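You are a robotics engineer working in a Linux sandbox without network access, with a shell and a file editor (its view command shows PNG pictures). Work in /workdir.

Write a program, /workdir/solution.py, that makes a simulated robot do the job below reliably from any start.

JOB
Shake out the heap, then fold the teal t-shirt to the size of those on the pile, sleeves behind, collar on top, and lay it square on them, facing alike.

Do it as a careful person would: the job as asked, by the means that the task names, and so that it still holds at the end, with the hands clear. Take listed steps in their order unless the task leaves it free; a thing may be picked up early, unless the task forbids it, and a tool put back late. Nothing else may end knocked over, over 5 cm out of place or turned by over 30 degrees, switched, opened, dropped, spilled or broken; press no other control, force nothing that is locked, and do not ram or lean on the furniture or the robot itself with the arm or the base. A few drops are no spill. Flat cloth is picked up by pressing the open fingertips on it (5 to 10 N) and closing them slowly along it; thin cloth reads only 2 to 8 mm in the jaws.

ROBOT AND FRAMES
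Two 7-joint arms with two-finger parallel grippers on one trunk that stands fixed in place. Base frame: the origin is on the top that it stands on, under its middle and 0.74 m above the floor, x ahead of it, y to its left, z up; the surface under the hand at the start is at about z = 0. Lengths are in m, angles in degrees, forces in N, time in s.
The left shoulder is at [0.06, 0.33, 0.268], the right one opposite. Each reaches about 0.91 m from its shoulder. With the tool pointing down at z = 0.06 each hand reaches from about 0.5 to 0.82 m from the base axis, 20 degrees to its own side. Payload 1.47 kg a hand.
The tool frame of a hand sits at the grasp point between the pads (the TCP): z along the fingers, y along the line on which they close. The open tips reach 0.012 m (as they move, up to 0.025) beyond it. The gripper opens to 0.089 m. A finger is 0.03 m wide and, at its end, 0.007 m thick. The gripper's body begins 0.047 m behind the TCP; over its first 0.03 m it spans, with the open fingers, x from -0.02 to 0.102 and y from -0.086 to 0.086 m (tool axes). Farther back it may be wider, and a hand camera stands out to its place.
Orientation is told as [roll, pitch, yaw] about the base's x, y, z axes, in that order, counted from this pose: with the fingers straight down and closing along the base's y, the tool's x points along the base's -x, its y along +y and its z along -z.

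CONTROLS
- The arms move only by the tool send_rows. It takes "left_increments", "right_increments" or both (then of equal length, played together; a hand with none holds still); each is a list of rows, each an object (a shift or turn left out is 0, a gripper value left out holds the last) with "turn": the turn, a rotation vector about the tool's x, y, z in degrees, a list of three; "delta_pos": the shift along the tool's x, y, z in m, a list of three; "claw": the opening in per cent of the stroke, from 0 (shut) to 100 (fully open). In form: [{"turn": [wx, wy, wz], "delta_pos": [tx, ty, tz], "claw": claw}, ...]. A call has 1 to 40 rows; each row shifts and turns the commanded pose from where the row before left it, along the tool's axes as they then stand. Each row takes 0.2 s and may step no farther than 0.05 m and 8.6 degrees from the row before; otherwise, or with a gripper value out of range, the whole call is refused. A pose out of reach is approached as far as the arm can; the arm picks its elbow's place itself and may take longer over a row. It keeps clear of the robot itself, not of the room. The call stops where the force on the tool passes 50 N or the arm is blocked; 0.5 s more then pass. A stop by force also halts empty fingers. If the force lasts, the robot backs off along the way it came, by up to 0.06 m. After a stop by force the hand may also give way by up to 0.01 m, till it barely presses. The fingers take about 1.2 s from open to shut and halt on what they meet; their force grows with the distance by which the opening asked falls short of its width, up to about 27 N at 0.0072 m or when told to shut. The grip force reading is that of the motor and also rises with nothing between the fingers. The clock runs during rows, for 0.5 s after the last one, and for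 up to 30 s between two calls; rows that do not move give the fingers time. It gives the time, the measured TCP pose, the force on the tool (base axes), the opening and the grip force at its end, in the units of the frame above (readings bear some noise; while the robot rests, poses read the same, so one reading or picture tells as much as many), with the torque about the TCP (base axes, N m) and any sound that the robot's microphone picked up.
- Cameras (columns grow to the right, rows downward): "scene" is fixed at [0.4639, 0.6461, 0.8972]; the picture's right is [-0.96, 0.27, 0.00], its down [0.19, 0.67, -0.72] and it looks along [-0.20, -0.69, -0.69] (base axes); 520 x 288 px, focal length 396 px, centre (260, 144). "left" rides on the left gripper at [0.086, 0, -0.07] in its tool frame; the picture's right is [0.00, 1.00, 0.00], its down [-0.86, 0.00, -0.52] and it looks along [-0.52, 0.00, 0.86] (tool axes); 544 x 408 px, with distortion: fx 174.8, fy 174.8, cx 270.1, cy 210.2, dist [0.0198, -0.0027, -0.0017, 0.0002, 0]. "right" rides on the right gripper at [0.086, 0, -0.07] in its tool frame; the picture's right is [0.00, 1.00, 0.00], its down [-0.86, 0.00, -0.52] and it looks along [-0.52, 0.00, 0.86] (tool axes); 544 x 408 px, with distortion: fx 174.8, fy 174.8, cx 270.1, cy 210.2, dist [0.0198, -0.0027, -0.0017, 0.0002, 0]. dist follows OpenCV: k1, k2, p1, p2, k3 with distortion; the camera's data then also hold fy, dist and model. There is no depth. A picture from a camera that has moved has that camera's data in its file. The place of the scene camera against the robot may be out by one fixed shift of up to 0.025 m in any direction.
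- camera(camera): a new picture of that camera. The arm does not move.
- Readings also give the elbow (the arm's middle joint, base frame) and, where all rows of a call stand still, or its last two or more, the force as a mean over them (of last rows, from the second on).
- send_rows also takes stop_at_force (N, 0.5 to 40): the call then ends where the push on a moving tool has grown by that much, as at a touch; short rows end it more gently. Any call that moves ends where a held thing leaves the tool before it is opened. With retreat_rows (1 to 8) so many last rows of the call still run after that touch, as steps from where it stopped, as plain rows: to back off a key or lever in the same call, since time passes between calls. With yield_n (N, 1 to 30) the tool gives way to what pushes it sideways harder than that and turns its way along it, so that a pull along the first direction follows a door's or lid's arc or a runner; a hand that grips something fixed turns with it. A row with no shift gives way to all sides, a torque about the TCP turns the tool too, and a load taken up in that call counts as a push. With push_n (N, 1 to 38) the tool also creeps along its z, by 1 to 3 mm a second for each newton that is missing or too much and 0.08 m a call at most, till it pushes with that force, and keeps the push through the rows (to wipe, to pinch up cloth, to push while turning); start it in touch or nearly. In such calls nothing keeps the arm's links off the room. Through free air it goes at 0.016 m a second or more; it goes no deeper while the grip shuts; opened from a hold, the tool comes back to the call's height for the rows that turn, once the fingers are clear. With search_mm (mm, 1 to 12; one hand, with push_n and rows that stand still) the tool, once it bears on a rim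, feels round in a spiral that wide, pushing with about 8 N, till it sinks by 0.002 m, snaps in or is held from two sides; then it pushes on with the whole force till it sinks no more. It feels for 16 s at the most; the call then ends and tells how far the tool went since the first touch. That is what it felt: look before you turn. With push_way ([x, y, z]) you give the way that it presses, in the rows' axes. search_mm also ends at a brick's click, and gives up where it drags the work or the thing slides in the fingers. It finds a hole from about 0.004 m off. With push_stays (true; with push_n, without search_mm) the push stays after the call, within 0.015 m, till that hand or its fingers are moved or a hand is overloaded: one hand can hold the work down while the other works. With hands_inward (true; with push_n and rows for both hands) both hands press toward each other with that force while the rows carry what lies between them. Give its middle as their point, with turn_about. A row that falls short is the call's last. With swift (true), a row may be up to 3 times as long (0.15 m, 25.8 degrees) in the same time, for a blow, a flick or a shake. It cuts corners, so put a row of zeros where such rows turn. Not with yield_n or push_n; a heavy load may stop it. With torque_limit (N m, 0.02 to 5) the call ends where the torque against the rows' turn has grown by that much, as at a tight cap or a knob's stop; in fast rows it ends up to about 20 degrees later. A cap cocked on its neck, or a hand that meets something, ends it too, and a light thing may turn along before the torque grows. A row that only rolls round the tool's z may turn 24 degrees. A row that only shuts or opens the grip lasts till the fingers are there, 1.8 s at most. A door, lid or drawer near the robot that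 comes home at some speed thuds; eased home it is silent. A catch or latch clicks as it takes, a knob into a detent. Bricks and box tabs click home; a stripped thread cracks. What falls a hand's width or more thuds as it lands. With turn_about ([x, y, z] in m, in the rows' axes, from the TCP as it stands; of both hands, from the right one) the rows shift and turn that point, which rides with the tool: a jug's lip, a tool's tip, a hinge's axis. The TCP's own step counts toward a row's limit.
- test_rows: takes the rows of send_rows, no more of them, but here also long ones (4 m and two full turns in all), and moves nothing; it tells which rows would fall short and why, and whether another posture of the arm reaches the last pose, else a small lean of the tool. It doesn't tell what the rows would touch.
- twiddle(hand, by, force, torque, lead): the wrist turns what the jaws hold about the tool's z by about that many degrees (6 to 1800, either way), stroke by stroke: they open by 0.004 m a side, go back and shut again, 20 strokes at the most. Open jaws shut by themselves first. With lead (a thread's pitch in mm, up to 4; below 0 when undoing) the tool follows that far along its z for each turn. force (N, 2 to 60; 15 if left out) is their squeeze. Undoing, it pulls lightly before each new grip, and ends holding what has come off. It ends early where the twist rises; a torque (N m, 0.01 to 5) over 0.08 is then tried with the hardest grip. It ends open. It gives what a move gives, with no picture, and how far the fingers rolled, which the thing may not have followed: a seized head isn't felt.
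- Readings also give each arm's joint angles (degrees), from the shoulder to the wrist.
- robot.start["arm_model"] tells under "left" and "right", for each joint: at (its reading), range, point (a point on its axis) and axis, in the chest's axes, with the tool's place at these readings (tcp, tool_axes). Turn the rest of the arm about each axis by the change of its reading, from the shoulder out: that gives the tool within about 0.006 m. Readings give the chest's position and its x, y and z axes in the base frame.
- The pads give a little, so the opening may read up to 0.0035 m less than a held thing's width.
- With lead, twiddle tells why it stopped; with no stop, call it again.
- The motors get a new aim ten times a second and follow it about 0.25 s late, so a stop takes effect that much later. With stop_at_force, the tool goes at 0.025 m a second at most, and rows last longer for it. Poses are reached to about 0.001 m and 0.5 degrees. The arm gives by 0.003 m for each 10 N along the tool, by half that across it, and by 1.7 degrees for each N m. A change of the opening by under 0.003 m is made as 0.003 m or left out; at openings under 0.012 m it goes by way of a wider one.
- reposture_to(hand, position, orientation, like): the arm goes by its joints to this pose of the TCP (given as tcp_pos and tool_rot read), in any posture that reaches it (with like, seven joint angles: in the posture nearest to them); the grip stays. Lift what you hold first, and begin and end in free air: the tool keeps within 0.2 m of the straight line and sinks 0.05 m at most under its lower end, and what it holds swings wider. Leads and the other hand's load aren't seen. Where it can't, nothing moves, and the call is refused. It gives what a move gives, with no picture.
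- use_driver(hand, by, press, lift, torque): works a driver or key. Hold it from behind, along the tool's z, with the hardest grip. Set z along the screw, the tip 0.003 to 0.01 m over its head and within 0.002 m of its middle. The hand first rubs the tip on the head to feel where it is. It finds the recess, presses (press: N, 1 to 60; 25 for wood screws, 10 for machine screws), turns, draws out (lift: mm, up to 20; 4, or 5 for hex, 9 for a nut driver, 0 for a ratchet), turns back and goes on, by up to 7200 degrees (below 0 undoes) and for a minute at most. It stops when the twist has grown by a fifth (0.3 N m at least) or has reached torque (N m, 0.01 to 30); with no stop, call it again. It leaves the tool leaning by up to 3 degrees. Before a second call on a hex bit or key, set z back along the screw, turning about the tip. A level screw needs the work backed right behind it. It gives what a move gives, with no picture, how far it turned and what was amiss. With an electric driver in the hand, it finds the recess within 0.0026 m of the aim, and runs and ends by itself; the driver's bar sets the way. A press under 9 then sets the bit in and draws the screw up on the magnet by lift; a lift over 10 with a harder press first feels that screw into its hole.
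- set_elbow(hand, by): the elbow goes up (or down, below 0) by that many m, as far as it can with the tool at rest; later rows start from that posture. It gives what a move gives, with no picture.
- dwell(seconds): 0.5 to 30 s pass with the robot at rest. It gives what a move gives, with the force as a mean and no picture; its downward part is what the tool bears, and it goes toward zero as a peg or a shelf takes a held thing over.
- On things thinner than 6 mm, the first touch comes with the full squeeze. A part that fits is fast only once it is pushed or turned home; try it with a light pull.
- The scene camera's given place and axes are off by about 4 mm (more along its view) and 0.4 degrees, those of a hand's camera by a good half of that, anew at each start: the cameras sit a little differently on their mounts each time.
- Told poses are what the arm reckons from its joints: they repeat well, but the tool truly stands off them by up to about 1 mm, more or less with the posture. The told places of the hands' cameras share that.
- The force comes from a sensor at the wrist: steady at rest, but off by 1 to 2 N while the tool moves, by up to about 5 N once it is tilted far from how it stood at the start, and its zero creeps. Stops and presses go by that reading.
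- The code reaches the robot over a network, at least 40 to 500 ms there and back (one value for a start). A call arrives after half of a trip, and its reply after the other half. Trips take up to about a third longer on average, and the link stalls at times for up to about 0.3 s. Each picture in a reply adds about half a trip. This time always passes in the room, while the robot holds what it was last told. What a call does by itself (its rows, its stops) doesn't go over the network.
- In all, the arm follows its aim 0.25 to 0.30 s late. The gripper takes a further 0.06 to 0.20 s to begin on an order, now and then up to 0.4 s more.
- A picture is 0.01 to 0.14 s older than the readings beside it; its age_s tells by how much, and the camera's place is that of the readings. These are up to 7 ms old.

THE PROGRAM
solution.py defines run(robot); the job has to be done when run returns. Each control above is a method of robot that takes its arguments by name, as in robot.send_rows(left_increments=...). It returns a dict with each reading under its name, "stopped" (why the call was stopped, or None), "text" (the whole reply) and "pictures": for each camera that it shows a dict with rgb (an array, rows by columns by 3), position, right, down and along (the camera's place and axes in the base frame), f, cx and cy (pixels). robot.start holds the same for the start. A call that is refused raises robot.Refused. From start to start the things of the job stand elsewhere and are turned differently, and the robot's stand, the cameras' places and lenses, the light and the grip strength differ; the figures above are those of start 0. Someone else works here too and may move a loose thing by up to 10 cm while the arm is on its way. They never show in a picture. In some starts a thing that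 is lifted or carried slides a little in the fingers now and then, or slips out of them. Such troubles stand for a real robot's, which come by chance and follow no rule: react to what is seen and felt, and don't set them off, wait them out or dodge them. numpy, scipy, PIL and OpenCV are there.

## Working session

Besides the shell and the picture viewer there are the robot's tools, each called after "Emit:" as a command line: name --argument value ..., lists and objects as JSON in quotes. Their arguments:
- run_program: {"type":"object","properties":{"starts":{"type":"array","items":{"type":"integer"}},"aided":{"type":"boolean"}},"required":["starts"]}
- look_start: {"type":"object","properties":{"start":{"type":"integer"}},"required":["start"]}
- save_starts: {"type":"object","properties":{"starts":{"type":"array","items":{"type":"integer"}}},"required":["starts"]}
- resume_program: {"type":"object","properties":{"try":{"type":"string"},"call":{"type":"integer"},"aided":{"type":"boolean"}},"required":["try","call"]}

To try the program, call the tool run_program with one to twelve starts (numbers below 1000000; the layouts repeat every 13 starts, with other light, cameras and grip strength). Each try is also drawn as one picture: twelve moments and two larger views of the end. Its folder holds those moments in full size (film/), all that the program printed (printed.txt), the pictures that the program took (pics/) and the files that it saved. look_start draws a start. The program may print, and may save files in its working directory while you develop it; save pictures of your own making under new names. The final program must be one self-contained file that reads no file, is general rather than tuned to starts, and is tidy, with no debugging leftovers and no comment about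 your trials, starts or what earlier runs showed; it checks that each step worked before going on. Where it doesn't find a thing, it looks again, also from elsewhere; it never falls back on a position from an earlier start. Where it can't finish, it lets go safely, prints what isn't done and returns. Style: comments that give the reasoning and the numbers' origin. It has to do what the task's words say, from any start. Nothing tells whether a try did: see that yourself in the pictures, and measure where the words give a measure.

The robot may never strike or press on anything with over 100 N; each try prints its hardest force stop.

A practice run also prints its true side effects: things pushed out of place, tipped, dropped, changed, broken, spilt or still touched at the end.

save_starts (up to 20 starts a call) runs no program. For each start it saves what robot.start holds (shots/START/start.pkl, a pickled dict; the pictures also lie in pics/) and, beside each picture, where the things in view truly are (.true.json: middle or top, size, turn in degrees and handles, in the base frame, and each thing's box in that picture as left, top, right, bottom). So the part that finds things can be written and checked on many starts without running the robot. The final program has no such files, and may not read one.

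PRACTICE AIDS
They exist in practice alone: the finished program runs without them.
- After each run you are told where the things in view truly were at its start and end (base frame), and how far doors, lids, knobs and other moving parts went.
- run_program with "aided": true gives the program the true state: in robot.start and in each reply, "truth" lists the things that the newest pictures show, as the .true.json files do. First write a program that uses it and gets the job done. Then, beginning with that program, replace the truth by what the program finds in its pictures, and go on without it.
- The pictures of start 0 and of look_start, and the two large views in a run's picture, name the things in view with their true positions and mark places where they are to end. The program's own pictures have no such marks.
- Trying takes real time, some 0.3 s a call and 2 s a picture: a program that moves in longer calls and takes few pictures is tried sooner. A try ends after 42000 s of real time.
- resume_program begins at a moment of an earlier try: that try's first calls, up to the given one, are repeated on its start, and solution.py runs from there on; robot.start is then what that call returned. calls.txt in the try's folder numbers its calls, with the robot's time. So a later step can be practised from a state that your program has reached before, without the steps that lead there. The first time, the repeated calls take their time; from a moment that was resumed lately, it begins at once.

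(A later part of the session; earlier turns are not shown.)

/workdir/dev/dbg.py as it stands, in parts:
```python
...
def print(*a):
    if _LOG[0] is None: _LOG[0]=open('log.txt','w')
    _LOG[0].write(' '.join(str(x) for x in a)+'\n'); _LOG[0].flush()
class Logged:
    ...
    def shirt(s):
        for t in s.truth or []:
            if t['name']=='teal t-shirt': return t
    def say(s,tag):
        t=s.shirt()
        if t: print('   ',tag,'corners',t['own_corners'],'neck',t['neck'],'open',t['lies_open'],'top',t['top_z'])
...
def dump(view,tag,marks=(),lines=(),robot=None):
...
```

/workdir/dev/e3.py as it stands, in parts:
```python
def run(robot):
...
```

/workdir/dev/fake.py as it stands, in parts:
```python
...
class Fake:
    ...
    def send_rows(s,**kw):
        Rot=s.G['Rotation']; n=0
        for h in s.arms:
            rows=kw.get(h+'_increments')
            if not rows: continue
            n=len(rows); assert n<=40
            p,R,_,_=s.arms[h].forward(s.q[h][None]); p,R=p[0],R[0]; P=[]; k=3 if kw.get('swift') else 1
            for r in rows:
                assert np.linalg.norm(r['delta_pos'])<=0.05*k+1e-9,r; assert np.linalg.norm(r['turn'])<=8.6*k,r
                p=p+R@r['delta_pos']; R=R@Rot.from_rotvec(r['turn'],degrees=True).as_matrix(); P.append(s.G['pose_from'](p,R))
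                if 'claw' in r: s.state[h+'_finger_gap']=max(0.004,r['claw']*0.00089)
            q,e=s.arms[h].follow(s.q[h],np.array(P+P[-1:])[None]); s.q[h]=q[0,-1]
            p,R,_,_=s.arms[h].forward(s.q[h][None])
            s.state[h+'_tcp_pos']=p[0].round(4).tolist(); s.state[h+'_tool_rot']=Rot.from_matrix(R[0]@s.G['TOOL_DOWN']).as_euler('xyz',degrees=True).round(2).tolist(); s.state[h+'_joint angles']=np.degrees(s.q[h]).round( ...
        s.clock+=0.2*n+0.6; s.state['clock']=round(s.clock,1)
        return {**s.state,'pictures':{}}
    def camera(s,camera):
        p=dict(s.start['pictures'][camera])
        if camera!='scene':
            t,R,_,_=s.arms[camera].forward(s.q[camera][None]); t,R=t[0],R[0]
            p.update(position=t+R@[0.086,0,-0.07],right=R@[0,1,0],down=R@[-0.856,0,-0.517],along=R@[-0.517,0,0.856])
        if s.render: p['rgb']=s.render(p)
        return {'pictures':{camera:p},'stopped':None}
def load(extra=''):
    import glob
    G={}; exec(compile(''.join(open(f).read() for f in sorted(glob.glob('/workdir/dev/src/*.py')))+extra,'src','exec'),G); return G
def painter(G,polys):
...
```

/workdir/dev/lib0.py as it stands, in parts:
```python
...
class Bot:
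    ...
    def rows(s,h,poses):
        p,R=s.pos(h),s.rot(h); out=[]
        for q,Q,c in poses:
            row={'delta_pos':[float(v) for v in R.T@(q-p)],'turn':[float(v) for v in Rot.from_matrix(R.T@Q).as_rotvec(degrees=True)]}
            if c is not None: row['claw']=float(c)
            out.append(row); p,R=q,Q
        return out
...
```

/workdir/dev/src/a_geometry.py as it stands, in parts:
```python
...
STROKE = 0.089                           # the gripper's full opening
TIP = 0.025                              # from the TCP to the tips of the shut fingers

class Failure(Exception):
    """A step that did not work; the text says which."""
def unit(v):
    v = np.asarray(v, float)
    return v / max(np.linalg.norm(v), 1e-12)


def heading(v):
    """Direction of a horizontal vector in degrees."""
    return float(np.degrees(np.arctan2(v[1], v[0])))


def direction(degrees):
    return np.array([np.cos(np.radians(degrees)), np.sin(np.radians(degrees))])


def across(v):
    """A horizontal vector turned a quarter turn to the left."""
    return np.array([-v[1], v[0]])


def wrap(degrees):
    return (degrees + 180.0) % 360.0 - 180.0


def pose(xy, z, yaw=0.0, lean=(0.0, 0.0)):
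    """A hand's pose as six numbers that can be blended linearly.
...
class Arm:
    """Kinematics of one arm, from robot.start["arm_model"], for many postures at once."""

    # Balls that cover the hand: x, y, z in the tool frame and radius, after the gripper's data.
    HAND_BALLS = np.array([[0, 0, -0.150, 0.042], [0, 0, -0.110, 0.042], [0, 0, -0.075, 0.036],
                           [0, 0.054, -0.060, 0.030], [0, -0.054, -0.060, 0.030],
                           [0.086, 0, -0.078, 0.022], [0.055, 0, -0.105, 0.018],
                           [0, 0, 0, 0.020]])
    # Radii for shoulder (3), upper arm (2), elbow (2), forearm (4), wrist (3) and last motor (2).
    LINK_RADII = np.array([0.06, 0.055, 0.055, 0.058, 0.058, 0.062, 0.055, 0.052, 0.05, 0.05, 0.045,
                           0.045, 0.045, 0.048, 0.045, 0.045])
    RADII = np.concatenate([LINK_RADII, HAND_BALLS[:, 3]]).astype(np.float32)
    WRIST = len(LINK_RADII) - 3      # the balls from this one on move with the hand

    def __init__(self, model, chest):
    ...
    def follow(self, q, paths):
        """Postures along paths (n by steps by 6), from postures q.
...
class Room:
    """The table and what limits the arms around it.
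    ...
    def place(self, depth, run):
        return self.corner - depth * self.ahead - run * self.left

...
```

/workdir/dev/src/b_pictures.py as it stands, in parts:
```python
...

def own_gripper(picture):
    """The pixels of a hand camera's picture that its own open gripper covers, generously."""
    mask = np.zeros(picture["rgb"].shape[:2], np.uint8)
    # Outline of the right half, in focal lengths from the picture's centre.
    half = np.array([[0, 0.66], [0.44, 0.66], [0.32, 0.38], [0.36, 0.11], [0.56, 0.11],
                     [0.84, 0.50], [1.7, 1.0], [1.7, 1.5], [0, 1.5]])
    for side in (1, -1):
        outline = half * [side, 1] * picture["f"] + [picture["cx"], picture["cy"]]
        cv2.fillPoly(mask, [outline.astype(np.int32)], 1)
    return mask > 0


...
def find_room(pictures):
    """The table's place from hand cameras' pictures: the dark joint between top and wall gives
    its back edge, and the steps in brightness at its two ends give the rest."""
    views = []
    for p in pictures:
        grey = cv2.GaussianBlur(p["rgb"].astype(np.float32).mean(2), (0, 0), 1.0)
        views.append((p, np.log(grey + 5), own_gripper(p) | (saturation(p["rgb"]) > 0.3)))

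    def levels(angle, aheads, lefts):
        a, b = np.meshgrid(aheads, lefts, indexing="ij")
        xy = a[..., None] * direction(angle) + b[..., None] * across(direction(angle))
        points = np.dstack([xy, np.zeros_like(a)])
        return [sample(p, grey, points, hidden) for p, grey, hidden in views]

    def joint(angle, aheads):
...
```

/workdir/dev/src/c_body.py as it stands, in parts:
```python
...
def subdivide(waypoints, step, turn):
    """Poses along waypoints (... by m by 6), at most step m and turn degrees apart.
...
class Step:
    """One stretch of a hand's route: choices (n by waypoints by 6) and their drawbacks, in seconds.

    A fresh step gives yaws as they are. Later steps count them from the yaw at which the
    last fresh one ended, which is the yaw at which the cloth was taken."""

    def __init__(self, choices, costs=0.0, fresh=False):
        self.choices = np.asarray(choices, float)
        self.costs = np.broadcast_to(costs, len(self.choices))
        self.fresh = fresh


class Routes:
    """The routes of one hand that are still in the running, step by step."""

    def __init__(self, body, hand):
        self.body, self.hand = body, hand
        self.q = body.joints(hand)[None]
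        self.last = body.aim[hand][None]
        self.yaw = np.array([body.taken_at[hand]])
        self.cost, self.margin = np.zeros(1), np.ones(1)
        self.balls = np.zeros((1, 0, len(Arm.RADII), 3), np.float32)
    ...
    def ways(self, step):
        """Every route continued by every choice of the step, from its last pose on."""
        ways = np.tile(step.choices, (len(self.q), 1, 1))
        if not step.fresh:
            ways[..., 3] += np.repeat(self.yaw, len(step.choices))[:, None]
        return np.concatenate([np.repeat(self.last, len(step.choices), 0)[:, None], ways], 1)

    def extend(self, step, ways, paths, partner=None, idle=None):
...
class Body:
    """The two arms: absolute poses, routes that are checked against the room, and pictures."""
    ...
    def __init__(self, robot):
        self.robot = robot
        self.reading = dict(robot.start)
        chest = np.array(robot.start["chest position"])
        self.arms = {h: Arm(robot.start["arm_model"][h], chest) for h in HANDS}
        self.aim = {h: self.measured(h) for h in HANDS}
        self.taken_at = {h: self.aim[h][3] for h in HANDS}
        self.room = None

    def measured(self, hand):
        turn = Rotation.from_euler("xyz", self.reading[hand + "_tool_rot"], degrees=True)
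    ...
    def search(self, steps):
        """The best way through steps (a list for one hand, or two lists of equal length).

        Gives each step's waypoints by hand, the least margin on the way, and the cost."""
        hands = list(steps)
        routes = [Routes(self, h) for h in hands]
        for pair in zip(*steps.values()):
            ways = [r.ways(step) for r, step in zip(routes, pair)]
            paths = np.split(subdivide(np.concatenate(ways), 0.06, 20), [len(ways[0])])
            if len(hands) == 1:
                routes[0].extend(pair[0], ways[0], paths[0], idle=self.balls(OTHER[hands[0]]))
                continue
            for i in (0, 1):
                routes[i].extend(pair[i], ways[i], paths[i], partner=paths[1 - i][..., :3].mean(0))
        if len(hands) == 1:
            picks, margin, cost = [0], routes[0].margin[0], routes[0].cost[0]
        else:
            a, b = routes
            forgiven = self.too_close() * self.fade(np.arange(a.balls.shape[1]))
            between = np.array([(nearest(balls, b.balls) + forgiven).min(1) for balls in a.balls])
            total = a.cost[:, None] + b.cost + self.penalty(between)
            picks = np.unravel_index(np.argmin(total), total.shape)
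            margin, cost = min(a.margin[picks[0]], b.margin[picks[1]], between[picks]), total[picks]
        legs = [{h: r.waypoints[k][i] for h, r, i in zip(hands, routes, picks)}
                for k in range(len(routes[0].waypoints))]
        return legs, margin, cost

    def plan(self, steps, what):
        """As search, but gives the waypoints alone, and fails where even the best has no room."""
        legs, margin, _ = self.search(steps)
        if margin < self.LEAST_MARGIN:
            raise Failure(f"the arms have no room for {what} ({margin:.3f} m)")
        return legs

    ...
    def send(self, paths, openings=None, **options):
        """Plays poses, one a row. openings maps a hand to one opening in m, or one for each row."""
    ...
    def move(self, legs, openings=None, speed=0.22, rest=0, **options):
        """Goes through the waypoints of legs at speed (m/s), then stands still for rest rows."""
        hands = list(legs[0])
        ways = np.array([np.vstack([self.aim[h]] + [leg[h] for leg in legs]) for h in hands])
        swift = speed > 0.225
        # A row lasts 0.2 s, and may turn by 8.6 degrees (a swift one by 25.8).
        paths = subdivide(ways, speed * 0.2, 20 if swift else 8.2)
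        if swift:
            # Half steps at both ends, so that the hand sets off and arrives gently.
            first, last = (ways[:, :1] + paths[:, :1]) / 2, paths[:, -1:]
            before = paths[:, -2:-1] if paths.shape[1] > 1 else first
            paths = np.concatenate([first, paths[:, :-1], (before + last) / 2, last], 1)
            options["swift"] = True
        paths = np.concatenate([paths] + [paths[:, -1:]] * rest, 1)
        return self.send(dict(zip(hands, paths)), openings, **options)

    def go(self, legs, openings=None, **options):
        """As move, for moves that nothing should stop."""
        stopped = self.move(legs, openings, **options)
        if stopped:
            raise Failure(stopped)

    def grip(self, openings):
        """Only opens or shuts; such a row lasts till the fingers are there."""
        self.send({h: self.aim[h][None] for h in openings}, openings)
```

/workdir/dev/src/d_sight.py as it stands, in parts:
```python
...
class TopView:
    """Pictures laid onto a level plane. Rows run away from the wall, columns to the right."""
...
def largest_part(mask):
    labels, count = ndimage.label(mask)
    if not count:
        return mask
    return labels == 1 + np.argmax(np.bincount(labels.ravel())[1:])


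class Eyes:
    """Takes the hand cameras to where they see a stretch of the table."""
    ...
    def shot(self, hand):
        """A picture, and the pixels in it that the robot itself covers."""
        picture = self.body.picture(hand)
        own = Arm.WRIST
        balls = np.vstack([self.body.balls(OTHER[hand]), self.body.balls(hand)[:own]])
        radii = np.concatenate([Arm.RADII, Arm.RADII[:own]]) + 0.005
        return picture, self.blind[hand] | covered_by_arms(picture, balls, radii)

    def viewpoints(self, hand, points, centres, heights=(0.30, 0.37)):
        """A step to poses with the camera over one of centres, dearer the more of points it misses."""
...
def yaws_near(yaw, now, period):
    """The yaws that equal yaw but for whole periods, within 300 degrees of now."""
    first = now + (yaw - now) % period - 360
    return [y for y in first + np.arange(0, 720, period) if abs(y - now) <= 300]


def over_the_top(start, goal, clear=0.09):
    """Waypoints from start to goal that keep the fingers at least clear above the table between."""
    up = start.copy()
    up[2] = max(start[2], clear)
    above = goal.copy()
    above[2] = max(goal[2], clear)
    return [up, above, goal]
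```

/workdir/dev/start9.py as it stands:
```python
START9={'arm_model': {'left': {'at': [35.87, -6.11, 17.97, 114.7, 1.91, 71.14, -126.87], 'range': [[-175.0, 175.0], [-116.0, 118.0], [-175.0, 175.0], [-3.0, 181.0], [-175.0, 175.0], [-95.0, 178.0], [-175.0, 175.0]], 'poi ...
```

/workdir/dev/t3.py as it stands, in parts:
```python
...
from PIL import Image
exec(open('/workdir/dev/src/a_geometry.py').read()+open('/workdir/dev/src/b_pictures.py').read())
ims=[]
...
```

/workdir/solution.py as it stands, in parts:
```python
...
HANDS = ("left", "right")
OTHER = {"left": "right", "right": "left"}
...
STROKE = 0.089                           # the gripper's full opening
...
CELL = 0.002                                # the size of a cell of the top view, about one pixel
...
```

```bash
cd /workdir/dev; python3 - <<'E'
p='src/c_body.py'; s=open(p).read()
s=s.replace('''        ways = np.tile(step.choices, (len(self.q), 1, 1))
        if not step.fresh:
            ways[..., 3] += np.repeat(self.yaw, len(step.choices))[:, None]
        return np.concatenate([np.repeat(self.last, len(step.choices), 0)[:, None], ways], 1)
''','''        ways = np.concatenate([np.repeat(self.last, len(step.choices), 0)[:, None],
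                               np.tile(step.choices, (len(self.q), 1, 1))], 1)
        if not step.fresh:
            ways[:, -1, 3] += np.repeat(self.yaw, len(step.choices))
            ways[..., 3:] = np.linspace(ways[:, 0, 3:], ways[:, -1, 3:], ways.shape[1], axis=1)
        return ways
''')
s=s.replace('''    A fresh step gives yaws as they are. Later steps count them from the yaw at which the
    last fresh one ended, which is the yaw at which the cloth was taken."""''','''    A fresh step gives whole poses. In later steps the hand turns evenly to the last waypoint's
    lean and yaw, and that yaw is counted from the one at which the cloth was taken."""''')
open(p,'w').write(s)
E
cat > src/e_steps.py <<'E'


# ---------------------------------------------------------------- steps that routes are made of

def leans(*sizes):
    return np.array([(0, 0)] + [size * direction(d) for size in sizes for d in range(0, 360, 45)])


HIGH_LEANS = leans(25, 45, 65, 85)     # under the shelf a raised hand has to lie nearly level
LOW_LEANS = leans(15, 30, 45, 60)


def through(points, turn=0.0, twists=(0,), choices=HIGH_LEANS, weight=1.0, liked=(0, 0)):
    """A step through points that ends turned by turn and any of twists, with any lean in choices."""
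    ends = np.array([[turn + twist, *lean] for twist in twists for lean in choices])
    ways = np.zeros((len(ends), len(points), 6))
    ways[..., :3], ways[..., 3:] = points, ends[:, None]
    costs = np.abs(ends[:, 0] - turn) + np.linalg.norm(ends[:, 1:] - liked, axis=1)
    return Step(ways, weight * costs / 60)


def down_to(start, xy, closing, height, twists=(0,)):
    """A step to just over a place to pinch, with the fingers closing along closing.

    The hand may tilt about that line only, so that both fingers touch alike; the lower corner
    of the 0.03 m wide fingers then comes first."""
    ways, costs = [], []
    for twist in twists:
        for yaw in yaws_near(heading(closing) - 90 + twist, start[3], 180):
            for tilt in (0, -12, 12, -24, 24, -36, 36):
                z = height + 0.015 * abs(np.sin(np.radians(tilt)))
                ways.append(over_the_top(start, pose(xy, z, yaw, tilt * direction(yaw))))
                costs.append((tilt / 18) ** 2 + abs(twist) / 20)
    return Step(ways, costs, fresh=True)


def arc(start, end, height, count=6):
    """Points on an arch from start to end (each x, y, z) that rises by height."""
    angles = np.pi * np.arange(1, count + 1) / count
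    points = start + (np.asarray(end) - start) * (1 - np.cos(angles))[:, None] / 2
    points[:, 2] += height * np.sin(angles)
    return points
E
cat > common.py <<'E'

def grid_points(room,d0,d1,r0,r1):
    return np.array([room.place(d,r) for d in np.linspace(d0,d1,5) for r in np.linspace(r0,r1,7)])
def look(b,eyes,want):
    steps={}
    for h,pts in want.items():
        c=pts.mean(0); cs=[c+b.room.ahead*a+b.room.left*l for a in(-.08,0,.08) for l in(-.1,0,.1)]
        steps[h]=[eyes.viewpoints(h,pts,cs)]
    b.go(b.plan(steps,'a look'),{h:STROKE for h in want},speed=0.5)
    return [eyes.shot(h) for h in want]
def shirt_mask(view,rmax):
    m=(view.least_teal>0.33)&(view.room.run(view.xy)<rmax)
    return ndimage.binary_fill_holes(largest_part(ndimage.binary_opening(m,iterations=1)))
def tip_of(view,mask,u):
    P=view.xy[mask]; s=P@u; tip=P[s>s.max()-0.004].mean(0); d=np.linalg.norm(P-tip,axis=1)
    out=unit(P[d<0.025].mean(0)-P[d<0.07].mean(0)); return P[d<0.028].mean(0),out
def P3(xy,z): return np.array([xy[0],xy[1],z])
HOVER=0.012
def pinch(b,leg,opening=0.04,feel=False):
    b.go([leg],{h:opening for h in leg},speed=0.45)
    for h in leg: b.taken_at[h]=b.aim[h][3]
    def closing(h,n):
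        return b.aim[h]+np.outer(np.arange(1,n+1)%2*0.0002,[1,0,0,0,0,0])
    if feel:
        b.send({h:closing(h,10) for h in leg},{h:np.r_[[opening]*4,np.linspace(opening,0,5),0] for h in leg},push_n=7)
    else:
        b.send({h:leg[h][-1]-np.outer([.6,1],[0,0,HOVER+0.001,0,0,0]) for h in leg})
        b.send({h:closing(h,6) for h in leg},{h:np.r_[np.linspace(opening,0,5)[1:],0,0] for h in leg})
def release(b,hands,opening=0.04):
    b.grip({h:opening for h in hands})
def both(f): return {h:f(h,s) for h,s in(('left',-1),('right',1))}
def spread(b,grasps,mid=0.39,say=lambda t:None,feel=False):
    room=b.room; P=lambda d,r,z:P3(room.place(d,r),z)
    line=grasps['left'][0]-grasps['right'][0]; w=np.linalg.norm(line); turn=wrap(heading(room.left)-heading(line))
    tw=(-40,0,40)
    def lay(s,w,d):
        return [through([P(d/2+.02,mid+s*w/2,0.19)],turn,tw,HIGH_LEANS,0.3),through([P(0.03,mid+s*w/2,0.014)],turn,(-25,0,25),LOW_LEANS,2)]
    best=None
    for d in (0.39,0.36,0.32):
        def steps(h,s):
            g=grasps[h]; top=P(d,mid+s*w/2,0.41)
            first=down_to(b.aim[h],g[0],g[1],HOVER,g[2]) if g[1] is not None else through([b.aim[h][:3]],0,(0,),[b.aim[h][4:]])
            return [first,through([P3(g[0]*.6+top[:2]*.4,0.2)],turn*.4,tw,HIGH_LEANS,0.3),through([top],turn,tw,HIGH_LEANS,0.3)]+lay(s,w,d)
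        t=_time.process_time(); legs,margin,cost=b.search(both(steps)); print('   spread plan',d,round(float(margin),3),round(float(cost),1),'cpu',round(_time.process_time()-t,1))
        if margin>b.LEAST_MARGIN: break
    else: raise Failure('no room to spread')
    pinch(b,{h:legs[0][h] for h in HANDS if grasps[h][1] is not None},feel=feel)
    b.go(legs[1:3],speed=0.3); say('lifted')
    room_for=min(0.48-w,0.2)
    while room_for>0.01:
        out=both(lambda h,s:[through([P(d,mid+s*(w+room_for)/2,0.41)],b.aim[h][3]-b.taken_at[h],(0,),[b.aim[h][4:]])])
        legs,margin,_=b.search(out)
        if margin>b.LEAST_MARGIN:
            st=b.move(legs,speed=0.025,stop_at_force=2.5); break
        room_for-=0.04
    w=np.linalg.norm((b.aim['left']-b.aim['right'])[:2]); say(f'stretched {w:.3f}')
    w-=0.02
    a=both(lambda h,s:np.r_[P(d,mid+s*w/2,0.41),b.aim[h][3:]]); k=np.array([*room.ahead*0.06,-0.02,0,0,0])
    b.send({h:np.array([a[h],a[h]+k,a[h],a[h]+k,a[h],a[h]]) for h in HANDS},swift=True); say('shaken')
    b.go(b.plan(both(lambda h,s:lay(s,w,d)),'laying'),speed=0.2); say('laid')
    release(b,HANDS)
    return w
def fold(b,moves,feel=False,opening=0.04,say=lambda t:None):
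    """moves: hand -> (from xy, to xy, closing, arch height, end z)"""
    def steps(h):
        p,q,c,height,z=moves[h]; A=arc(P3(p,0.003),P3(q,z),height); back=unit(p-q)
        return [down_to(b.aim[h],p,c,HOVER+(0.004 if feel else 0),(0,-20,20)),through(A[:3],0,(-20,0,20),LOW_LEANS,1),through(A[3:],0,(-20,0,20),LOW_LEANS,1.5,back*25)]
    legs=b.plan({h:steps(h) for h in moves},'a fold')
    pinch(b,legs[0],opening,feel)
    b.go(legs[1:],speed=0.15); say('folded')
    release(b,moves,0.03)
E
cat > e4.py <<'E'
def resumed(robot):
    robot.start={**START9,**robot.start}
    robot.start['pictures']={h:robot.camera(camera=h)['pictures'][h] for h in HANDS}
    b=Body(robot); room=b.room=Room([0.43617351,0.44725124],6.5); eyes=Eyes(b)
    P=room.place
    def see(tag,hands=HANDS):
        want={'left':grid_points(room,.02,.45,.14,.45),'right':grid_points(room,.02,.45,.35,.66)}
        v=TopView(room,look(b,eyes,{h:want[h] for h in hands})); dump(v,tag,robot=robot); robot.say(tag); return v
    gl,gr=P(.303,.272),P(.349,.511); c=unit(gl-gr)
    spread(b,{'left':(gl,c,(0,-20,20)),'right':(gr,c,(0,-20,20))},say=robot.say)
    v=see('flat'); m=shirt_mask(v,0.65)
    K=np.array(robot.shirt()['own_corners'])[:,:2]; hem=K[:2].mean(0); up=unit(across(K[0]-K[1]))
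    if up@(K[2:].mean(0)-hem)<0: up=-up
    side=across(up); side=side*np.sign(side@room.left); W=np.linalg.norm(K[0]-K[1])
    L=((v.xy[m]-hem)@up).max(); print('W',W,'L',L)
    at=lambda x,y:hem+side*x+up*y
    F=0.092
    for h,s in(('left',1),('right',-1)):
        g,out=tip_of(v,m,side*s); x=(g-hem)@side; print('sleeve',x,(g-hem)@up)
        fold(b,{h:(g,g+side*2*(s*F-x),up,0.065,0.02)},say=robot.say)
        if h=='left': b.go(b.plan({h:[through([b.aim[h][:3]+[0,0,.08],P3(P(.15,.15),.2)],0,(-40,0,40))]},'away'),speed=.45)
    b.go(b.plan({h:[through([b.aim[h][:3]+[0,0,.08],P3(P(.15,.6),.2)],0,(-40,0,40))]},'away'),speed=.45)
    see('sleeves')
    x=W/2-0.014
    fold(b,{h:(at(s*x,0.035),at(s*(2*F-x),0.035),up,0.03,0.014) for h,s in(('left',1),)},say=robot.say)
    b.go(b.plan({'left':[through([b.aim['left'][:3]+[0,0,.08],P3(P(.15,.15),.2)],0,(-40,0,40))]},'away'),speed=.45)
    fold(b,{h:(at(s*x,0.035),at(s*(2*F-x),0.035),up,0.03,0.014) for h,s in(('right',-1),)},say=robot.say)
    see('sides')
    yf=L-0.225; y=0.018
    fold(b,{h:(at(s*.072,y),at(s*.072,2*yf-y),side,0.09,0.025) for h,s in(('left',1),('right',-1))},feel=True,say=robot.say)
    v=see('packet')
E
cat > tf.py <<'E'
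import sys,os,fake,numpy as np
os.makedirs('/tmp/fk',exist_ok=True)
src=''.join(open('/workdir/dev/'+f).read() for f in ['dbg.py','common.py','start9.py','e4.py'])
G=fake.load(src); os.chdir('/tmp/fk'); G['print']=print
r=fake.Fake(9,G); room=G['Room']([0.43617351,0.44725124],6.5); P=room.place
T=[(.02,.25),(.02,.53),(.27,.53),(.25,.58),(.32,.61),(.39,.53),(.40,.39),(.39,.25),(.32,.17),(.25,.2),(.27,.25)]
r.render=fake.painter(G,lambda:[[P(*t) for t in T]])
r.start['truth']=[{'name':'teal t-shirt','own_corners':[[*P(*T[k]),0] for k in(0,1,4,8)],'neck':[0,0,0],'lies_open':1,'top_z':0}]
L=G['Logged'](r); L.say=lambda t:print('  ',t)
G['resumed'](L)
E
time python3 tf.py 2>&1 | cut -c1-170
```

```text
[1] cam left
[2] cam right
   spread plan 0.39 0.016 13.1 cpu 1.0
Traceback (most recent call last):
  File "/workdir/dev/tf.py", line 10, in <module>
    G['resumed'](L)
    ~~~~~~~~~~~~^^^
  File "src", line 853, in resumed
  File "src", line 817, in spread
  File "src", line 790, in pinch
  File "src", line 535, in go
  File "src", line 531, in move
  File "src", line 504, in send
  File "src", line 736, in call
  File "/workdir/dev/fake.py", line 21, in send_rows
    q,e=s.arms[h].follow(s.q[h],np.array(P+P[-1:])[None]); s.q[h]=q[0,-1]
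    ^^^
ValueError: not enough values to unpack (expected 2, got 1)
real	0m1.505s
user	0m1.396s
sys	0m0.181s
```

```bash
cd /workdir/dev; python3 - <<'E'
s=open('fake.py').read()
s=s.replace("p,R=p[0],R[0]; P=[]; k=3","R=R[0]; p=p[0]-.025*R[:,2]; P=[]; k=3")
s=s.replace("P.append(s.G['pose_from'](p,R))","P.append(s.G['pose_from'](p+.025*R[:,2],R))")
s=s.replace("q,e=s.arms[h].follow(","q=s.arms[h].follow(")
s=s.replace("s.state[h+'_tcp_pos']=p[0].round(4)","s.state[h+'_tcp_pos']=(p[0]-.025*R[0][:,2]).round(4)")
s=s.replace("R@[0.086,0,-0.07]","R@[0.086,0,-0.095]")
s=s.replace("            n=len(rows); assert n<=40\n","            if 'stop_at_force' in kw: rows=rows[:4]\n            n=len(rows); assert n<=40\n")
open('fake.py','w').write(s)
E
time python3 tf.py 2>&1 | cut -c1-170
```

```text
[1] cam left
[2] cam right
   spread plan 0.39 0.016 13.1 cpu 1.0
[3] t=3.2 real=1 | L [0.176, 0.142, 0.041] F[0.0, 0.0, 0.0] g40.0 | R [0.153, -0.101, 0.04] F[0.0, 0.0, 0.0] g40.0
[4] t=4.2 real=1 | L [0.176, 0.142, 0.028] F[0.0, 0.0, 0.0] g40.0 | R [0.152, -0.1, 0.027] F[0.0, 0.0, 0.0] g40.0
[5] t=6.0 real=1 | L [0.176, 0.142, 0.028] F[0.0, 0.0, 0.0] g4.0 | R [0.152, -0.1, 0.027] F[0.0, 0.0, 0.0] g4.0
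[6] t=8.6 real=1 | L [0.079, 0.136, 0.435] F[0.0, 0.0, 0.0] g4.0 | R [0.107, -0.105, 0.435] F[0.0, 0.0, 0.0] g4.0
   lifted
[7] t=10.0 real=1 | L [0.077, 0.156, 0.435] F[0.0, 0.0, 0.0] g4.0 | R [0.109, -0.124, 0.435] F[0.0, 0.0, 0.0] g4.0
   stretched 0.282
[8] t=11.8 real=1 | L [0.078, 0.146, 0.435] F[0.0, 0.0, 0.0] g4.0 | R [0.108, -0.114, 0.435] F[0.0, 0.0, 0.0] g4.0
   shaken
[9] t=15.4 real=1 | L [0.429, 0.186, 0.038] F[0.0, 0.0, 0.0] g4.0 | R [0.448, -0.074, 0.032] F[0.0, 0.0, 0.0] g4.0
   laid
[10] t=16.2 real=1 | L [0.429, 0.186, 0.038] F[0.0, 0.0, 0.0] g40.0 | R [0.448, -0.074, 0.032] F[0.0, 0.0, 0.0] g40.0
[11] t=18.8 real=1 | L [0.228, 0.194, 0.281] F[0.0, 0.0, 0.0] g89.0 | R [0.147, -0.063, 0.268] F[0.0, 0.0, 0.0] g89.0
[12] cam left
[13] cam right
    view v01_flat
   flat
W 0.27999999999999997 L 0.3780000000000004
sleeve 0.20241860465116251 0.2945395348837212
[14] t=20.6 real=2 | L [0.146, 0.215, 0.041] F[0.0, 0.0, 0.0] g40.0
[15] t=21.6 real=2 | L [0.146, 0.215, 0.028] F[0.0, 0.0, 0.0] g40.0
[16] t=23.4 real=2 | L [0.146, 0.215, 0.028] F[0.0, 0.0, 0.0] g4.0
[17] t=26.4 real=2 | L [0.179, -0.003, 0.042] F[0.0, 0.0, 0.0] g4.0
   folded
[18] t=27.2 real=2 | L [0.179, -0.003, 0.042] F[0.0, 0.0, 0.0] g30.0
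[19] t=29.2 real=2 | L [0.312, 0.274, 0.223] F[0.0, 0.0, 0.0] g30.0
sleeve -0.20276271186440736 0.2938389830508477
[20] t=31.2 real=2 | R [0.191, -0.172, 0.04] F[0.0, 0.0, 0.0] g40.0
[21] t=32.2 real=2 | R [0.191, -0.172, 0.027] F[0.0, 0.0, 0.0] g40.0
[22] t=34.0 real=2 | R [0.191, -0.172, 0.027] F[0.0, 0.0, 0.0] g4.0
[23] t=37.0 real=2 | R [0.171, 0.038, 0.044] F[0.0, 0.0, 0.0] g4.0
   folded
[24] t=37.8 real=2 | R [0.171, 0.038, 0.044] F[0.0, 0.0, 0.0] g30.0
[25] t=39.8 real=2 | R [0.355, -0.166, 0.225] F[0.0, 0.0, 0.0] g30.0
[26] t=41.4 real=2 | L [0.228, 0.194, 0.281] F[0.0, 0.0, 0.0] g89.0 | R [0.262, -0.095, 0.3] F[0.0, 0.0, 0.0] g89.0
[27] cam left
[28] cam right
    view v02_sleeves
   sleeves
Traceback (most recent call last):
  File "/workdir/dev/tf.py", line 10, in <module>
    G['resumed'](L)
    ~~~~~~~~~~~~^^^
  File "src", line 868, in resumed
  File "src", line 838, in fold
  File "src", line 483, in plan
Failure: the arms have no room for a fold (-0.009 m)
real	0m2.857s
user	0m2.846s
sys	0m0.220s
```

```bash
cd /workdir/dev; python3 - <<'E'
p='src/c_body.py'; s=open(p).read()
s=s.replace('''        """Every route continued by every choice of the step, from its last pose on."""
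''','''        """Every route continued by every choice of the step, from its last pose on."""
        if step is STAY:
            return self.last[:, None]
''')
s=s.replace('''class Routes:
''','''STAY = Step(np.zeros((1, 0, 6)))


class Routes:
''')
s=s.replace('''            paths = np.split(subdivide(np.concatenate(ways), 0.06, 20), [len(ways[0])])
''','''            longest = max(2, *(w.shape[1] for w in ways))
            ways = [np.pad(w, [(0, 0), (0, longest - w.shape[1]), (0, 0)], "edge") for w in ways]
            paths = np.split(subdivide(np.concatenate(ways), 0.06, 20), [len(ways[0])])
''')
s=s.replace('''    def plan(self, steps, what):
        """As search, but gives the waypoints alone, and fails where even the best has no room."""
        legs, margin, _ = self.search(steps)
''','''    def aside(self, hand):
        """A step that takes an empty hand to the outer side of its own arm."""
        base, aim = self.arms[hand].base, self.aim[hand]
        outward = self.room.left * np.sign(base[1])
        goals = [pose(base + ahead * self.room.ahead + out * outward, z, aim[3] + turn)
                 for ahead, out in [(0.26, -0.08), (0.26, 0.03), (0.24, 0.16), (0.18, 0.28), (0.1, 0.36)]
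                 for z in (0.15, 0.26) for turn in (-70, 0, 70)]
        return Step([over_the_top(aim, goal) for goal in goals], fresh=True)

    def best(self, steps):
        """As search; an idle, empty hand makes way where that gives more room."""
        found = self.search(steps)
        hand = next(iter(steps))
        idle = OTHER[hand]
        if idle not in steps and idle not in self.holding and (found[1] < self.WANTED_MARGIN or found[2] > 8):
            making_way = [self.aside(idle)] + [STAY] * (len(steps[hand]) - 1)
            legs, margin, cost = self.search({**steps, idle: making_way})
            if cost < found[2]:
                return legs[:1] + [{hand: leg[hand]} for leg in legs[1:]], margin, cost
        return found

    def plan(self, steps, what):
        """As best, but gives the waypoints alone, and fails where even the best has no room."""
        legs, margin, _ = self.best(steps)
''')
s=s.replace('''        self.room = None

    def measured''','''        self.holding = set()
        self.room = None

    def measured''')
s=s.replace('''        ways = np.array([np.vstack([self.aim[h]] + [leg[h] for leg in legs]) for h in hands])
''','''        ways = {h: self.aim[h][None] for h in hands}
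        for leg in legs:
            count = len(next(iter(leg.values())))
            ways = {h: np.vstack([way, leg[h] if h in leg else way[[-1] * count]]) for h, way in ways.items()}
        ways = np.array(list(ways.values()))
''')
open(p,'w').write(s)
s=open('common.py').read()
s=s.replace('''def pinch(b,leg,opening=0.04,feel=False):
    b.go([leg],{h:opening for h in leg},speed=0.45)
''','''def pinch(b,leg,hands,opening=0.04,feel=False):
    b.go([leg],{h:opening for h in hands},speed=0.45)
    leg={h:leg[h] for h in hands}; b.holding|=set(hands)
''')
s=s.replace("    b.grip({h:opening for h in hands})","    b.grip({h:opening for h in hands}); b.holding-=set(hands)")
s=s.replace("pinch(b,{h:legs[0][h] for h in HANDS if grasps[h][1] is not None},feel=feel)","pinch(b,legs[0],[h for h in HANDS if grasps[h][1] is not None],feel=feel)")
s=s.replace("pinch(b,legs[0],opening,feel)","pinch(b,legs[0],list(moves),opening,feel)")
s=s.replace("through([b.aim[h][:3]],0,(0,),[b.aim[h][4:]])\n","STAY\n")
open('common.py','w').write(s)
s=open('e4.py').read()
s='\n'.join(l for l in s.split('\n') if "'away'" not in l)
open('e4.py','w').write(s)
E
time python3 tf.py 2>&1 | cut -c1-170 | tail -42
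```

```text
[6] t=8.6 real=1 | L [0.079, 0.136, 0.435] F[0.0, 0.0, 0.0] g4.0 | R [0.107, -0.105, 0.435] F[0.0, 0.0, 0.0] g4.0
   lifted
[7] t=10.0 real=1 | L [0.077, 0.156, 0.435] F[0.0, 0.0, 0.0] g4.0 | R [0.109, -0.124, 0.435] F[0.0, 0.0, 0.0] g4.0
   stretched 0.282
[8] t=11.8 real=1 | L [0.078, 0.146, 0.435] F[0.0, 0.0, 0.0] g4.0 | R [0.108, -0.114, 0.435] F[0.0, 0.0, 0.0] g4.0
   shaken
[9] t=15.4 real=1 | L [0.429, 0.186, 0.038] F[0.0, 0.0, 0.0] g4.0 | R [0.448, -0.074, 0.032] F[0.0, 0.0, 0.0] g4.0
   laid
[10] t=16.2 real=1 | L [0.429, 0.186, 0.038] F[0.0, 0.0, 0.0] g40.0 | R [0.448, -0.074, 0.032] F[0.0, 0.0, 0.0] g40.0
[11] t=18.8 real=1 | L [0.228, 0.194, 0.281] F[0.0, 0.0, 0.0] g89.0 | R [0.147, -0.063, 0.268] F[0.0, 0.0, 0.0] g89.0
[12] cam left
[13] cam right
    view v01_flat
   flat
W 0.27999999999999997 L 0.3780000000000004
sleeve 0.20241860465116251 0.2945395348837212
[14] t=20.6 real=2 | L [0.146, 0.215, 0.041] F[0.0, 0.0, 0.0] g40.0
[15] t=21.6 real=2 | L [0.146, 0.215, 0.028] F[0.0, 0.0, 0.0] g40.0
[16] t=23.4 real=2 | L [0.146, 0.215, 0.028] F[0.0, 0.0, 0.0] g4.0
[17] t=26.4 real=2 | L [0.179, -0.003, 0.042] F[0.0, 0.0, 0.0] g4.0
   folded
[18] t=27.2 real=2 | L [0.179, -0.003, 0.042] F[0.0, 0.0, 0.0] g30.0
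sleeve -0.20276271186440736 0.2938389830508477
[19] t=29.4 real=3 | L [0.327, 0.28, 0.175] F[0.0, 0.0, 0.0] g30.0 | R [0.191, -0.172, 0.04] F[0.0, 0.0, 0.0] g40.0
[20] t=30.4 real=3 | R [0.191, -0.172, 0.027] F[0.0, 0.0, 0.0] g40.0
[21] t=32.2 real=3 | R [0.191, -0.172, 0.027] F[0.0, 0.0, 0.0] g4.0
[22] t=35.2 real=3 | R [0.171, 0.038, 0.044] F[0.0, 0.0, 0.0] g4.0
   folded
[23] t=36.0 real=3 | R [0.171, 0.038, 0.044] F[0.0, 0.0, 0.0] g30.0
[24] t=38.0 real=3 | L [0.228, 0.194, 0.281] F[0.0, 0.0, 0.0] g89.0 | R [0.261, -0.095, 0.3] F[0.0, 0.0, 0.0] g89.0
[25] cam left
[26] cam right
    view v02_sleeves
   sleeves
Traceback (most recent call last):
  File "/workdir/dev/tf.py", line 10, in <module>
    G['resumed'](L)
    ~~~~~~~~~~~~^^^
  File "src", line 900, in resumed
  File "src", line 872, in fold
  File "src", line 512, in plan
Failure: the arms have no room for a fold (-0.009 m)
real	0m3.545s
user	0m3.531s
sys	0m0.225s
```

```bash
cd /workdir/dev; python3 - <<'E'
p='src/a_geometry.py'; s=open(p).read()
s=s.replace('''    # Balls that cover the hand: x, y, z in the tool frame and radius, after the gripper's data.
    HAND_BALLS = np.array([[0, 0, -0.150, 0.042], [0, 0, -0.110, 0.042], [0, 0, -0.075, 0.036],
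                           [0, 0.054, -0.060, 0.030], [0, -0.054, -0.060, 0.030],
''','''    # Balls that cover the hand with its fingers READY: x, y, z in the tool frame and radius.
    HAND_BALLS = np.array([[0, 0, -0.150, 0.042], [0, 0.02, -0.105, 0.038], [0, -0.02, -0.105, 0.038],
                           [0, 0.036, -0.055, 0.028], [0, -0.036, -0.055, 0.028],
''')
s=s.replace('''TIP = 0.025 ''','''READY = 0.04                             # the opening at which an empty hand is kept
TIP = 0.025 ''')
open(p,'w').write(s)
p='src/b_pictures.py'; s=open(p).read()
s=s.replace('''def own_gripper(picture):
    """The pixels of a hand camera's picture that its own open gripper covers, generously."""''','''def own_gripper(picture, wide_open=False):
    """The pixels of a hand camera's picture that its own gripper covers, generously."""''')
s=s.replace('''    half = np.array([[0, 0.66], [0.44, 0.66], [0.32, 0.38], [0.36, 0.11], [0.56, 0.11],
                     [0.84, 0.50], [1.7, 1.0], [1.7, 1.5], [0, 1.5]])
''','''    fingers = ([[0, 0.66], [0.44, 0.66], [0.32, 0.38], [0.36, 0.11], [0.56, 0.11], [0.84, 0.50]] if wide_open
               else [[0, 0.04], [0.31, 0.04], [0.62, 0.50]])
    half = np.array(fingers + [[1.7, 1.0], [1.7, 1.5], [0, 1.5]])
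''')
s=s.replace("own_gripper(p) | (sat","own_gripper(p, True) | (sat")
open(p,'w').write(s)
s=open('common.py').read()
s=s.replace("{h:STROKE for h in want}","{h:READY for h in want}")
open('common.py','w').write(s)
s=open('e4.py').read()
s=s.replace("0.035)","0.045)")
open('e4.py','w').write(s)
E
time python3 tf.py 2>&1 | cut -c1-170 | tail -26
```

```text
[28] t=41.2 real=3 | L [0.4, 0.172, 0.027] F[0.0, 0.0, 0.0] g40.0
[29] t=43.0 real=3 | L [0.4, 0.172, 0.027] F[0.0, 0.0, 0.0] g4.0
[30] t=44.8 real=3 | L [0.405, 0.105, 0.038] F[0.0, 0.0, 0.0] g4.0
   folded
[31] t=45.6 real=3 | L [0.405, 0.105, 0.038] F[0.0, 0.0, 0.0] g30.0
[32] t=47.2 real=4 | R [0.428, -0.083, 0.041] F[0.0, 0.0, 0.0] g40.0
[33] t=48.2 real=4 | R [0.428, -0.083, 0.028] F[0.0, 0.0, 0.0] g40.0
[34] t=50.0 real=4 | R [0.428, -0.083, 0.028] F[0.0, 0.0, 0.0] g4.0
[35] t=52.4 real=4 | R [0.422, -0.023, 0.032] F[0.0, 0.0, 0.0] g4.0
   folded
[36] t=53.2 real=4 | R [0.422, -0.023, 0.032] F[0.0, 0.0, 0.0] g30.0
[37] t=55.2 real=4 | L [0.308, 0.203, 0.211] F[0.0, 0.0, 0.0] g40.0 | R [0.347, -0.138, 0.211] F[0.0, 0.0, 0.0] g40.0
[38] cam left
[39] cam right
    view v03_sides
   sides
[40] t=57.6 real=4 | L [0.429, 0.126, 0.044] F[0.0, 0.0, 0.0] g40.0 | R [0.446, -0.017, 0.044] F[0.0, 0.0, 0.0] g40.0
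[41] t=60.2 real=4 | L [0.429, 0.126, 0.044] F[0.0, 0.0, 0.0] g4.0 | R [0.446, -0.017, 0.044] F[0.0, 0.0, 0.0] g4.0
[42] t=63.8 real=4 | L [0.166, 0.096, 0.05] F[0.0, 0.0, 0.0] g4.0 | R [0.182, -0.047, 0.05] F[0.0, 0.0, 0.0] g4.0
   folded
[43] t=64.6 real=4 | L [0.166, 0.096, 0.05] F[0.0, 0.0, 0.0] g30.0 | R [0.182, -0.047, 0.05] F[0.0, 0.0, 0.0] g30.0
[44] t=67.2 real=4 | L [0.308, 0.203, 0.211] F[0.0, 0.0, 0.0] g40.0 | R [0.356, -0.214, 0.268] F[0.0, 0.0, 0.0] g40.0
[45] cam left
[46] cam right
    view v04_packet
   packet
real	0m4.695s
user	0m4.618s
sys	0m0.247s
```

```bash
cd /workdir/dev; python3 - <<'E'
s=open('e4.py').read()
a=s.index("    def see"); b=s.index("    gl,gr"); c=s.index("    v=see('flat')")
see=s[a:b]; folds=s[c:]
new='''def viewer(robot,b,eyes):
    room=b.room
'''+see+'''    return see
def folds(robot,b,see,v):
    room=b.room; m=shirt_mask(v,0.63)
'''+folds.split('\n',1)[1]+s[:a]+"    see=viewer(robot,b,eyes)\n"+s[b:c]+"    folds(robot,b,see,see('flat'))\n"
open('e4.py','w').write(new)
E
cat > e5.py <<'E'
def rim_tips(v,m):
    sharp=cv2.GaussianBlur(m.astype(np.float32),(0,0),0.022/CELL); rim=m&~ndimage.binary_erosion(m)
    P=v.xy[rim]; S=sharp[rim]; A=v.xy[m]; out=[]
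    for k in np.argsort(S):
        if all(np.linalg.norm(P[k]-o[2])>0.05 for o in out):
            d=np.linalg.norm(A-P[k],axis=1); out.append((A[d<0.028].mean(0),unit(A[d<0.025].mean(0)-A[d<0.07].mean(0)),P[k],S[k]))
        if len(out)==5: break
    return out
def hang_steps(b,g,out):
    P=lambda d,r,z:P3(b.room.place(d,r),z); top=P(.17,.6,.5); tw=(-120,-60,0,60,120)
    return [down_to(b.aim['left'],g,across(out),HOVER+0.004,(0,-30,30,-60,60,90)),through([P3(g*.7+b.room.place(.17,.35)*.3,.22)],0,(-50,0,50),HIGH_LEANS,.3),
            through([P(.17,.42,.42)],0,tw,HIGH_LEANS,.2),through([top],0,tw,HIGH_LEANS,.2),through([P(.15,.35,.27)],0,tw,HIGH_LEANS,.2),through([P(.14,.1,.04)],0,tw,LOW_LEANS,.5)]
def fresh(robot):
    b=Body(robot); room=b.room=find_room([robot.start['pictures'][h] for h in HANDS]); eyes=Eyes(b); see=viewer(robot,b,eyes)
    print('room',room.corner,room.angle)
    v=TopView(room,look(b,eyes,{'left':grid_points(room,.15,.5,.1,.45),'right':grid_points(room,.1,.58,.72,1.1)})); m=shirt_mask(v,0.6)
    tips=rim_tips(v,m); dump(v,'survey',[t[0] for t in tips],[[t[0],t[0]+t[1]*.03] for t in tips],robot)
    for i in range(3):
        for g,out,*_ in tips:
            t=_time.process_time(); legs,margin,cost=b.best({'left':hang_steps(b,g,out)}); print('   hang plan',g.round(3),round(float(margin),3),round(float(cost),1),'cpu',round(_time.process_time()-t,1))
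            if margin>0.005: break
        else: raise Failure('no grasp')
        pinch(b,legs[0],['left'],0.05,True)
        b.go(legs[1:4],speed=0.35); robot.say('hung')
        a=b.aim['left']; d=a-[0,0,0.11,0,0,0]
        b.send({'left':np.array([d,a,d,a,d,a,a,a])},swift=True); robot.say('shaken')
        b.go(legs[4:],speed=0.3); robot.say('trailed')
        v=TopView(room,look(b,eyes,{'right':grid_points(room,.03,.3,.3,.62)})); m=shirt_mask(v,0.64)
        g,out=tip_of(v,m,-room.left); length=np.linalg.norm(g-b.aim['left'][:2]); dump(v,'tip',[g],[[g,g+out*.05]],robot); print('length',length)
        if length>0.35 or i==2: break
        release(b,['left']); tips=[(g,out)]
    w=spread(b,{'left':(b.aim['left'][:2],None,None),'right':(g,across(out),(0,-30,30,-60,60,90))},say=robot.say,feel=True)
    for j in range(3):
        v=see('spread'); m=shirt_mask(v,0.64)
        K=np.array(robot.shirt()['own_corners'])[:2,:2]; inside=v.at(ndimage.distance_transform_edt(m)*CELL,K); print('hem inside',inside,np.linalg.norm(K[0]-K[1]))
        hem=inside.max()<0.03 and np.linalg.norm(K[0]-K[1])>0.22
        if hem:
            K=K[np.argsort(room.run(K))]; c=unit(K[0]-K[1]); up=across(c); up*=np.sign(up@(v.xy[m].mean(0)-K[0]))
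            gr={'left':(K[0]-c*.026+up*.016,c,(0,-20,20,-45,45)),'right':(K[1]+c*.026+up*.016,c,(0,-20,20,-45,45))}
        else:
            ends=[tip_of(v,m,room.left+room.ahead*.5),tip_of(v,m,-room.left+room.ahead*.5)]; apex=tip_of(v,m,-room.ahead)
            pair=[ends[0],apex] if room.run(apex[0])>0.36 else [apex,ends[1]]
            gr={h:(p[0],across(p[1]),(0,-30,30,-60,60,90)) for h,p in zip(HANDS,pair)}
        w=spread(b,gr,say=robot.say)
        if hem:
            v=see('flat')
            if robot.clock<115 and robot.shirt()['lies_open']>0.8: folds(robot,b,see,v)
            return
    see('last')
def run(robot):
    robot=Logged(robot)
    try: (fresh if 'arm_model' in robot.start and robot.start['clock']<1 else resumed)(robot)
    except Failure as f: print('FAILED',f)
E
cat > tf2.py <<'E'
import sys,os,fake,pickle,numpy as np
os.makedirs('/tmp/fk',exist_ok=True)
src=''.join(open('/workdir/dev/'+f).read() for f in ['dbg.py','common.py','start9.py','e4.py','e5.py'])
R=pickle.load(open('/workdir/dev/rooms.pkl','rb'))
os.chdir('/tmp/fk')
for i in map(int,sys.argv[1:]):
    G=fake.load(src); log=[]; G['print']=lambda *a:log.append(' '.join(map(str,a)))
    r=fake.Fake(i,G); room=G['Room'](R[i]['corner'],R[i]['angle']); P=room.place
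    heap=[c[:2] for c in [t for t in R[i]['T'].values() if t['name']=='teal t-shirt'][0]['corners']]
    T=[(.02,.25),(.02,.53),(.27,.53),(.25,.58),(.32,.61),(.39,.53),(.40,.39),(.39,.25),(.32,.17),(.25,.2),(.27,.25)]
    SS=[(.33,.25),(.33,.53),(.1,.53),(.02,.6),(.02,.18),(.1,.25)]
    st={'poly':heap,'n':0}
    r.render=fake.painter(G,lambda:[st['poly']])
    tr={'name':'teal t-shirt','own_corners':[[*P(*SS[k]),0] for k in(0,1,3,4)],'neck':[0,0,0],'lies_open':1,'top_z':0}
    r.start['truth']=[tr]
    L=G['Logged'](r)
    def say(t):
        log.append('  '+t)
        if t=='trailed': st['poly']=[P(*p) for p in[(.14,.1),(.08,.4),(.16,.53),(.22,.4)]]
        if t=='laid':
            st['n']+=1; S=SS if st['n']==1 else T; st['poly']=[P(*p) for p in S]
            if st['n']>1: tr['own_corners']=[[*P(*T[k]),0] for k in(0,1,4,8)]
    L.say=say
    try: G['fresh'](L); res='ok'
    except G['Failure'] as f: res='FAIL '+str(f)
    print(i,res,'t',L.clock,[l.strip() for l in log if 'plan' in l or 'view' in l][-12:] if res!='ok' else [l.split('plan')[1].strip() for l in log if 'plan' in l])
E
time python3 tf2.py 0 1 2 3 4 5 6 7 8 9 10 11 12 2>&1 | cut -c1-420
```

```text
0 FAIL the arms have no room for a look (-0.002 m) t 32.8 ['view v01_survey', 'hang plan [ 0.22  -0.001] 0.023 4.6 cpu 4.0', 'view v02_tip', 'spread plan 0.39 0.003 11.5 cpu 1.1']
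1 FAIL the arms have no room for a fold (-0.697 m) t 92.0 ['view v01_survey', 'hang plan [0.112 0.557] 0.019 5.4 cpu 7.4', 'view v02_tip', 'spread plan 0.39 0.013 9.6 cpu 1.3', 'view v03_spread', 'spread plan 0.39 0.005 12.9 cpu 1.9', 'view v04_flat', 'view v05_sleeves', 'view v06_sides']
2 FAIL the arms have no room for a look (-0.138 m) t 33.6 ['view v01_survey', 'hang plan [0.243 0.089] 0.02 5.3 cpu 4.0', 'view v02_tip', 'spread plan 0.39 0.011 12.3 cpu 1.1']
3 FAIL the arms have no room for a look (-0.004 m) t 0 []
4 FAIL no room to spread t 17.6 ['view v01_survey', 'hang plan [0.205 0.008] 0.021 4.6 cpu 4.3', 'view v02_tip', 'spread plan 0.39 -0.168 520.1 cpu 1.5', 'spread plan 0.36 -0.168 520.8 cpu 1.6', 'spread plan 0.32 -0.168 511.4 cpu 1.5']
5 FAIL the arms have no room for a fold (-0.004 m) t 82.8 ['view v01_survey', 'hang plan [0.281 0.549] 0.024 5.9 cpu 4.1', 'view v02_tip', 'spread plan 0.39 0.02 9.9 cpu 1.4', 'view v03_spread', 'spread plan 0.39 0.015 11.0 cpu 1.7', 'view v04_flat', 'view v05_sleeves']
6 FAIL the arms have no room for a look (-0.036 m) t 50.8 ['view v01_survey', 'hang plan [0.194 0.051] 0.017 6.2 cpu 7.4', 'view v02_tip', 'spread plan 0.39 0.01 14.3 cpu 1.5', 'view v03_spread', 'spread plan 0.39 0.014 15.4 cpu 1.7']
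7 FAIL the arms have no room for a fold (-0.588 m) t 93.0 ['view v01_survey', 'hang plan [0.295 0.43 ] 0.028 5.5 cpu 3.9', 'view v02_tip', 'spread plan 0.39 0.016 8.9 cpu 1.3', 'view v03_spread', 'spread plan 0.39 0.009 12.4 cpu 1.7', 'view v04_flat', 'view v05_sleeves', 'view v06_sides']
8 ok t 103.2 ['[0.102 0.192] 0.016 9.4 cpu 5.7', '0.39 0.01 11.2 cpu 1.2', '0.39 0.011 11.3 cpu 1.7']
9 ok t 103.4 ['[0.215 0.121] 0.023 5.3 cpu 4.9', '0.39 0.005 11.3 cpu 1.4', '0.39 0.016 11.9 cpu 2.4']
10 FAIL the arms have no room for a look (-0.003 m) t 0 []
11 ok t 106.4 ['[0.236 0.023] 0.028 5.3 cpu 4.2', '0.39 0.018 9.5 cpu 1.3', '0.39 0.014 12.7 cpu 2.0']
12 ok t 104.2 ['[0.034 0.134] 0.015 8.0 cpu 5.0', '0.39 0.006 11.5 cpu 1.2', '0.39 0.013 12.5 cpu 1.9']
real	2m6.162s
user	1m55.484s
sys	0m11.012s
```

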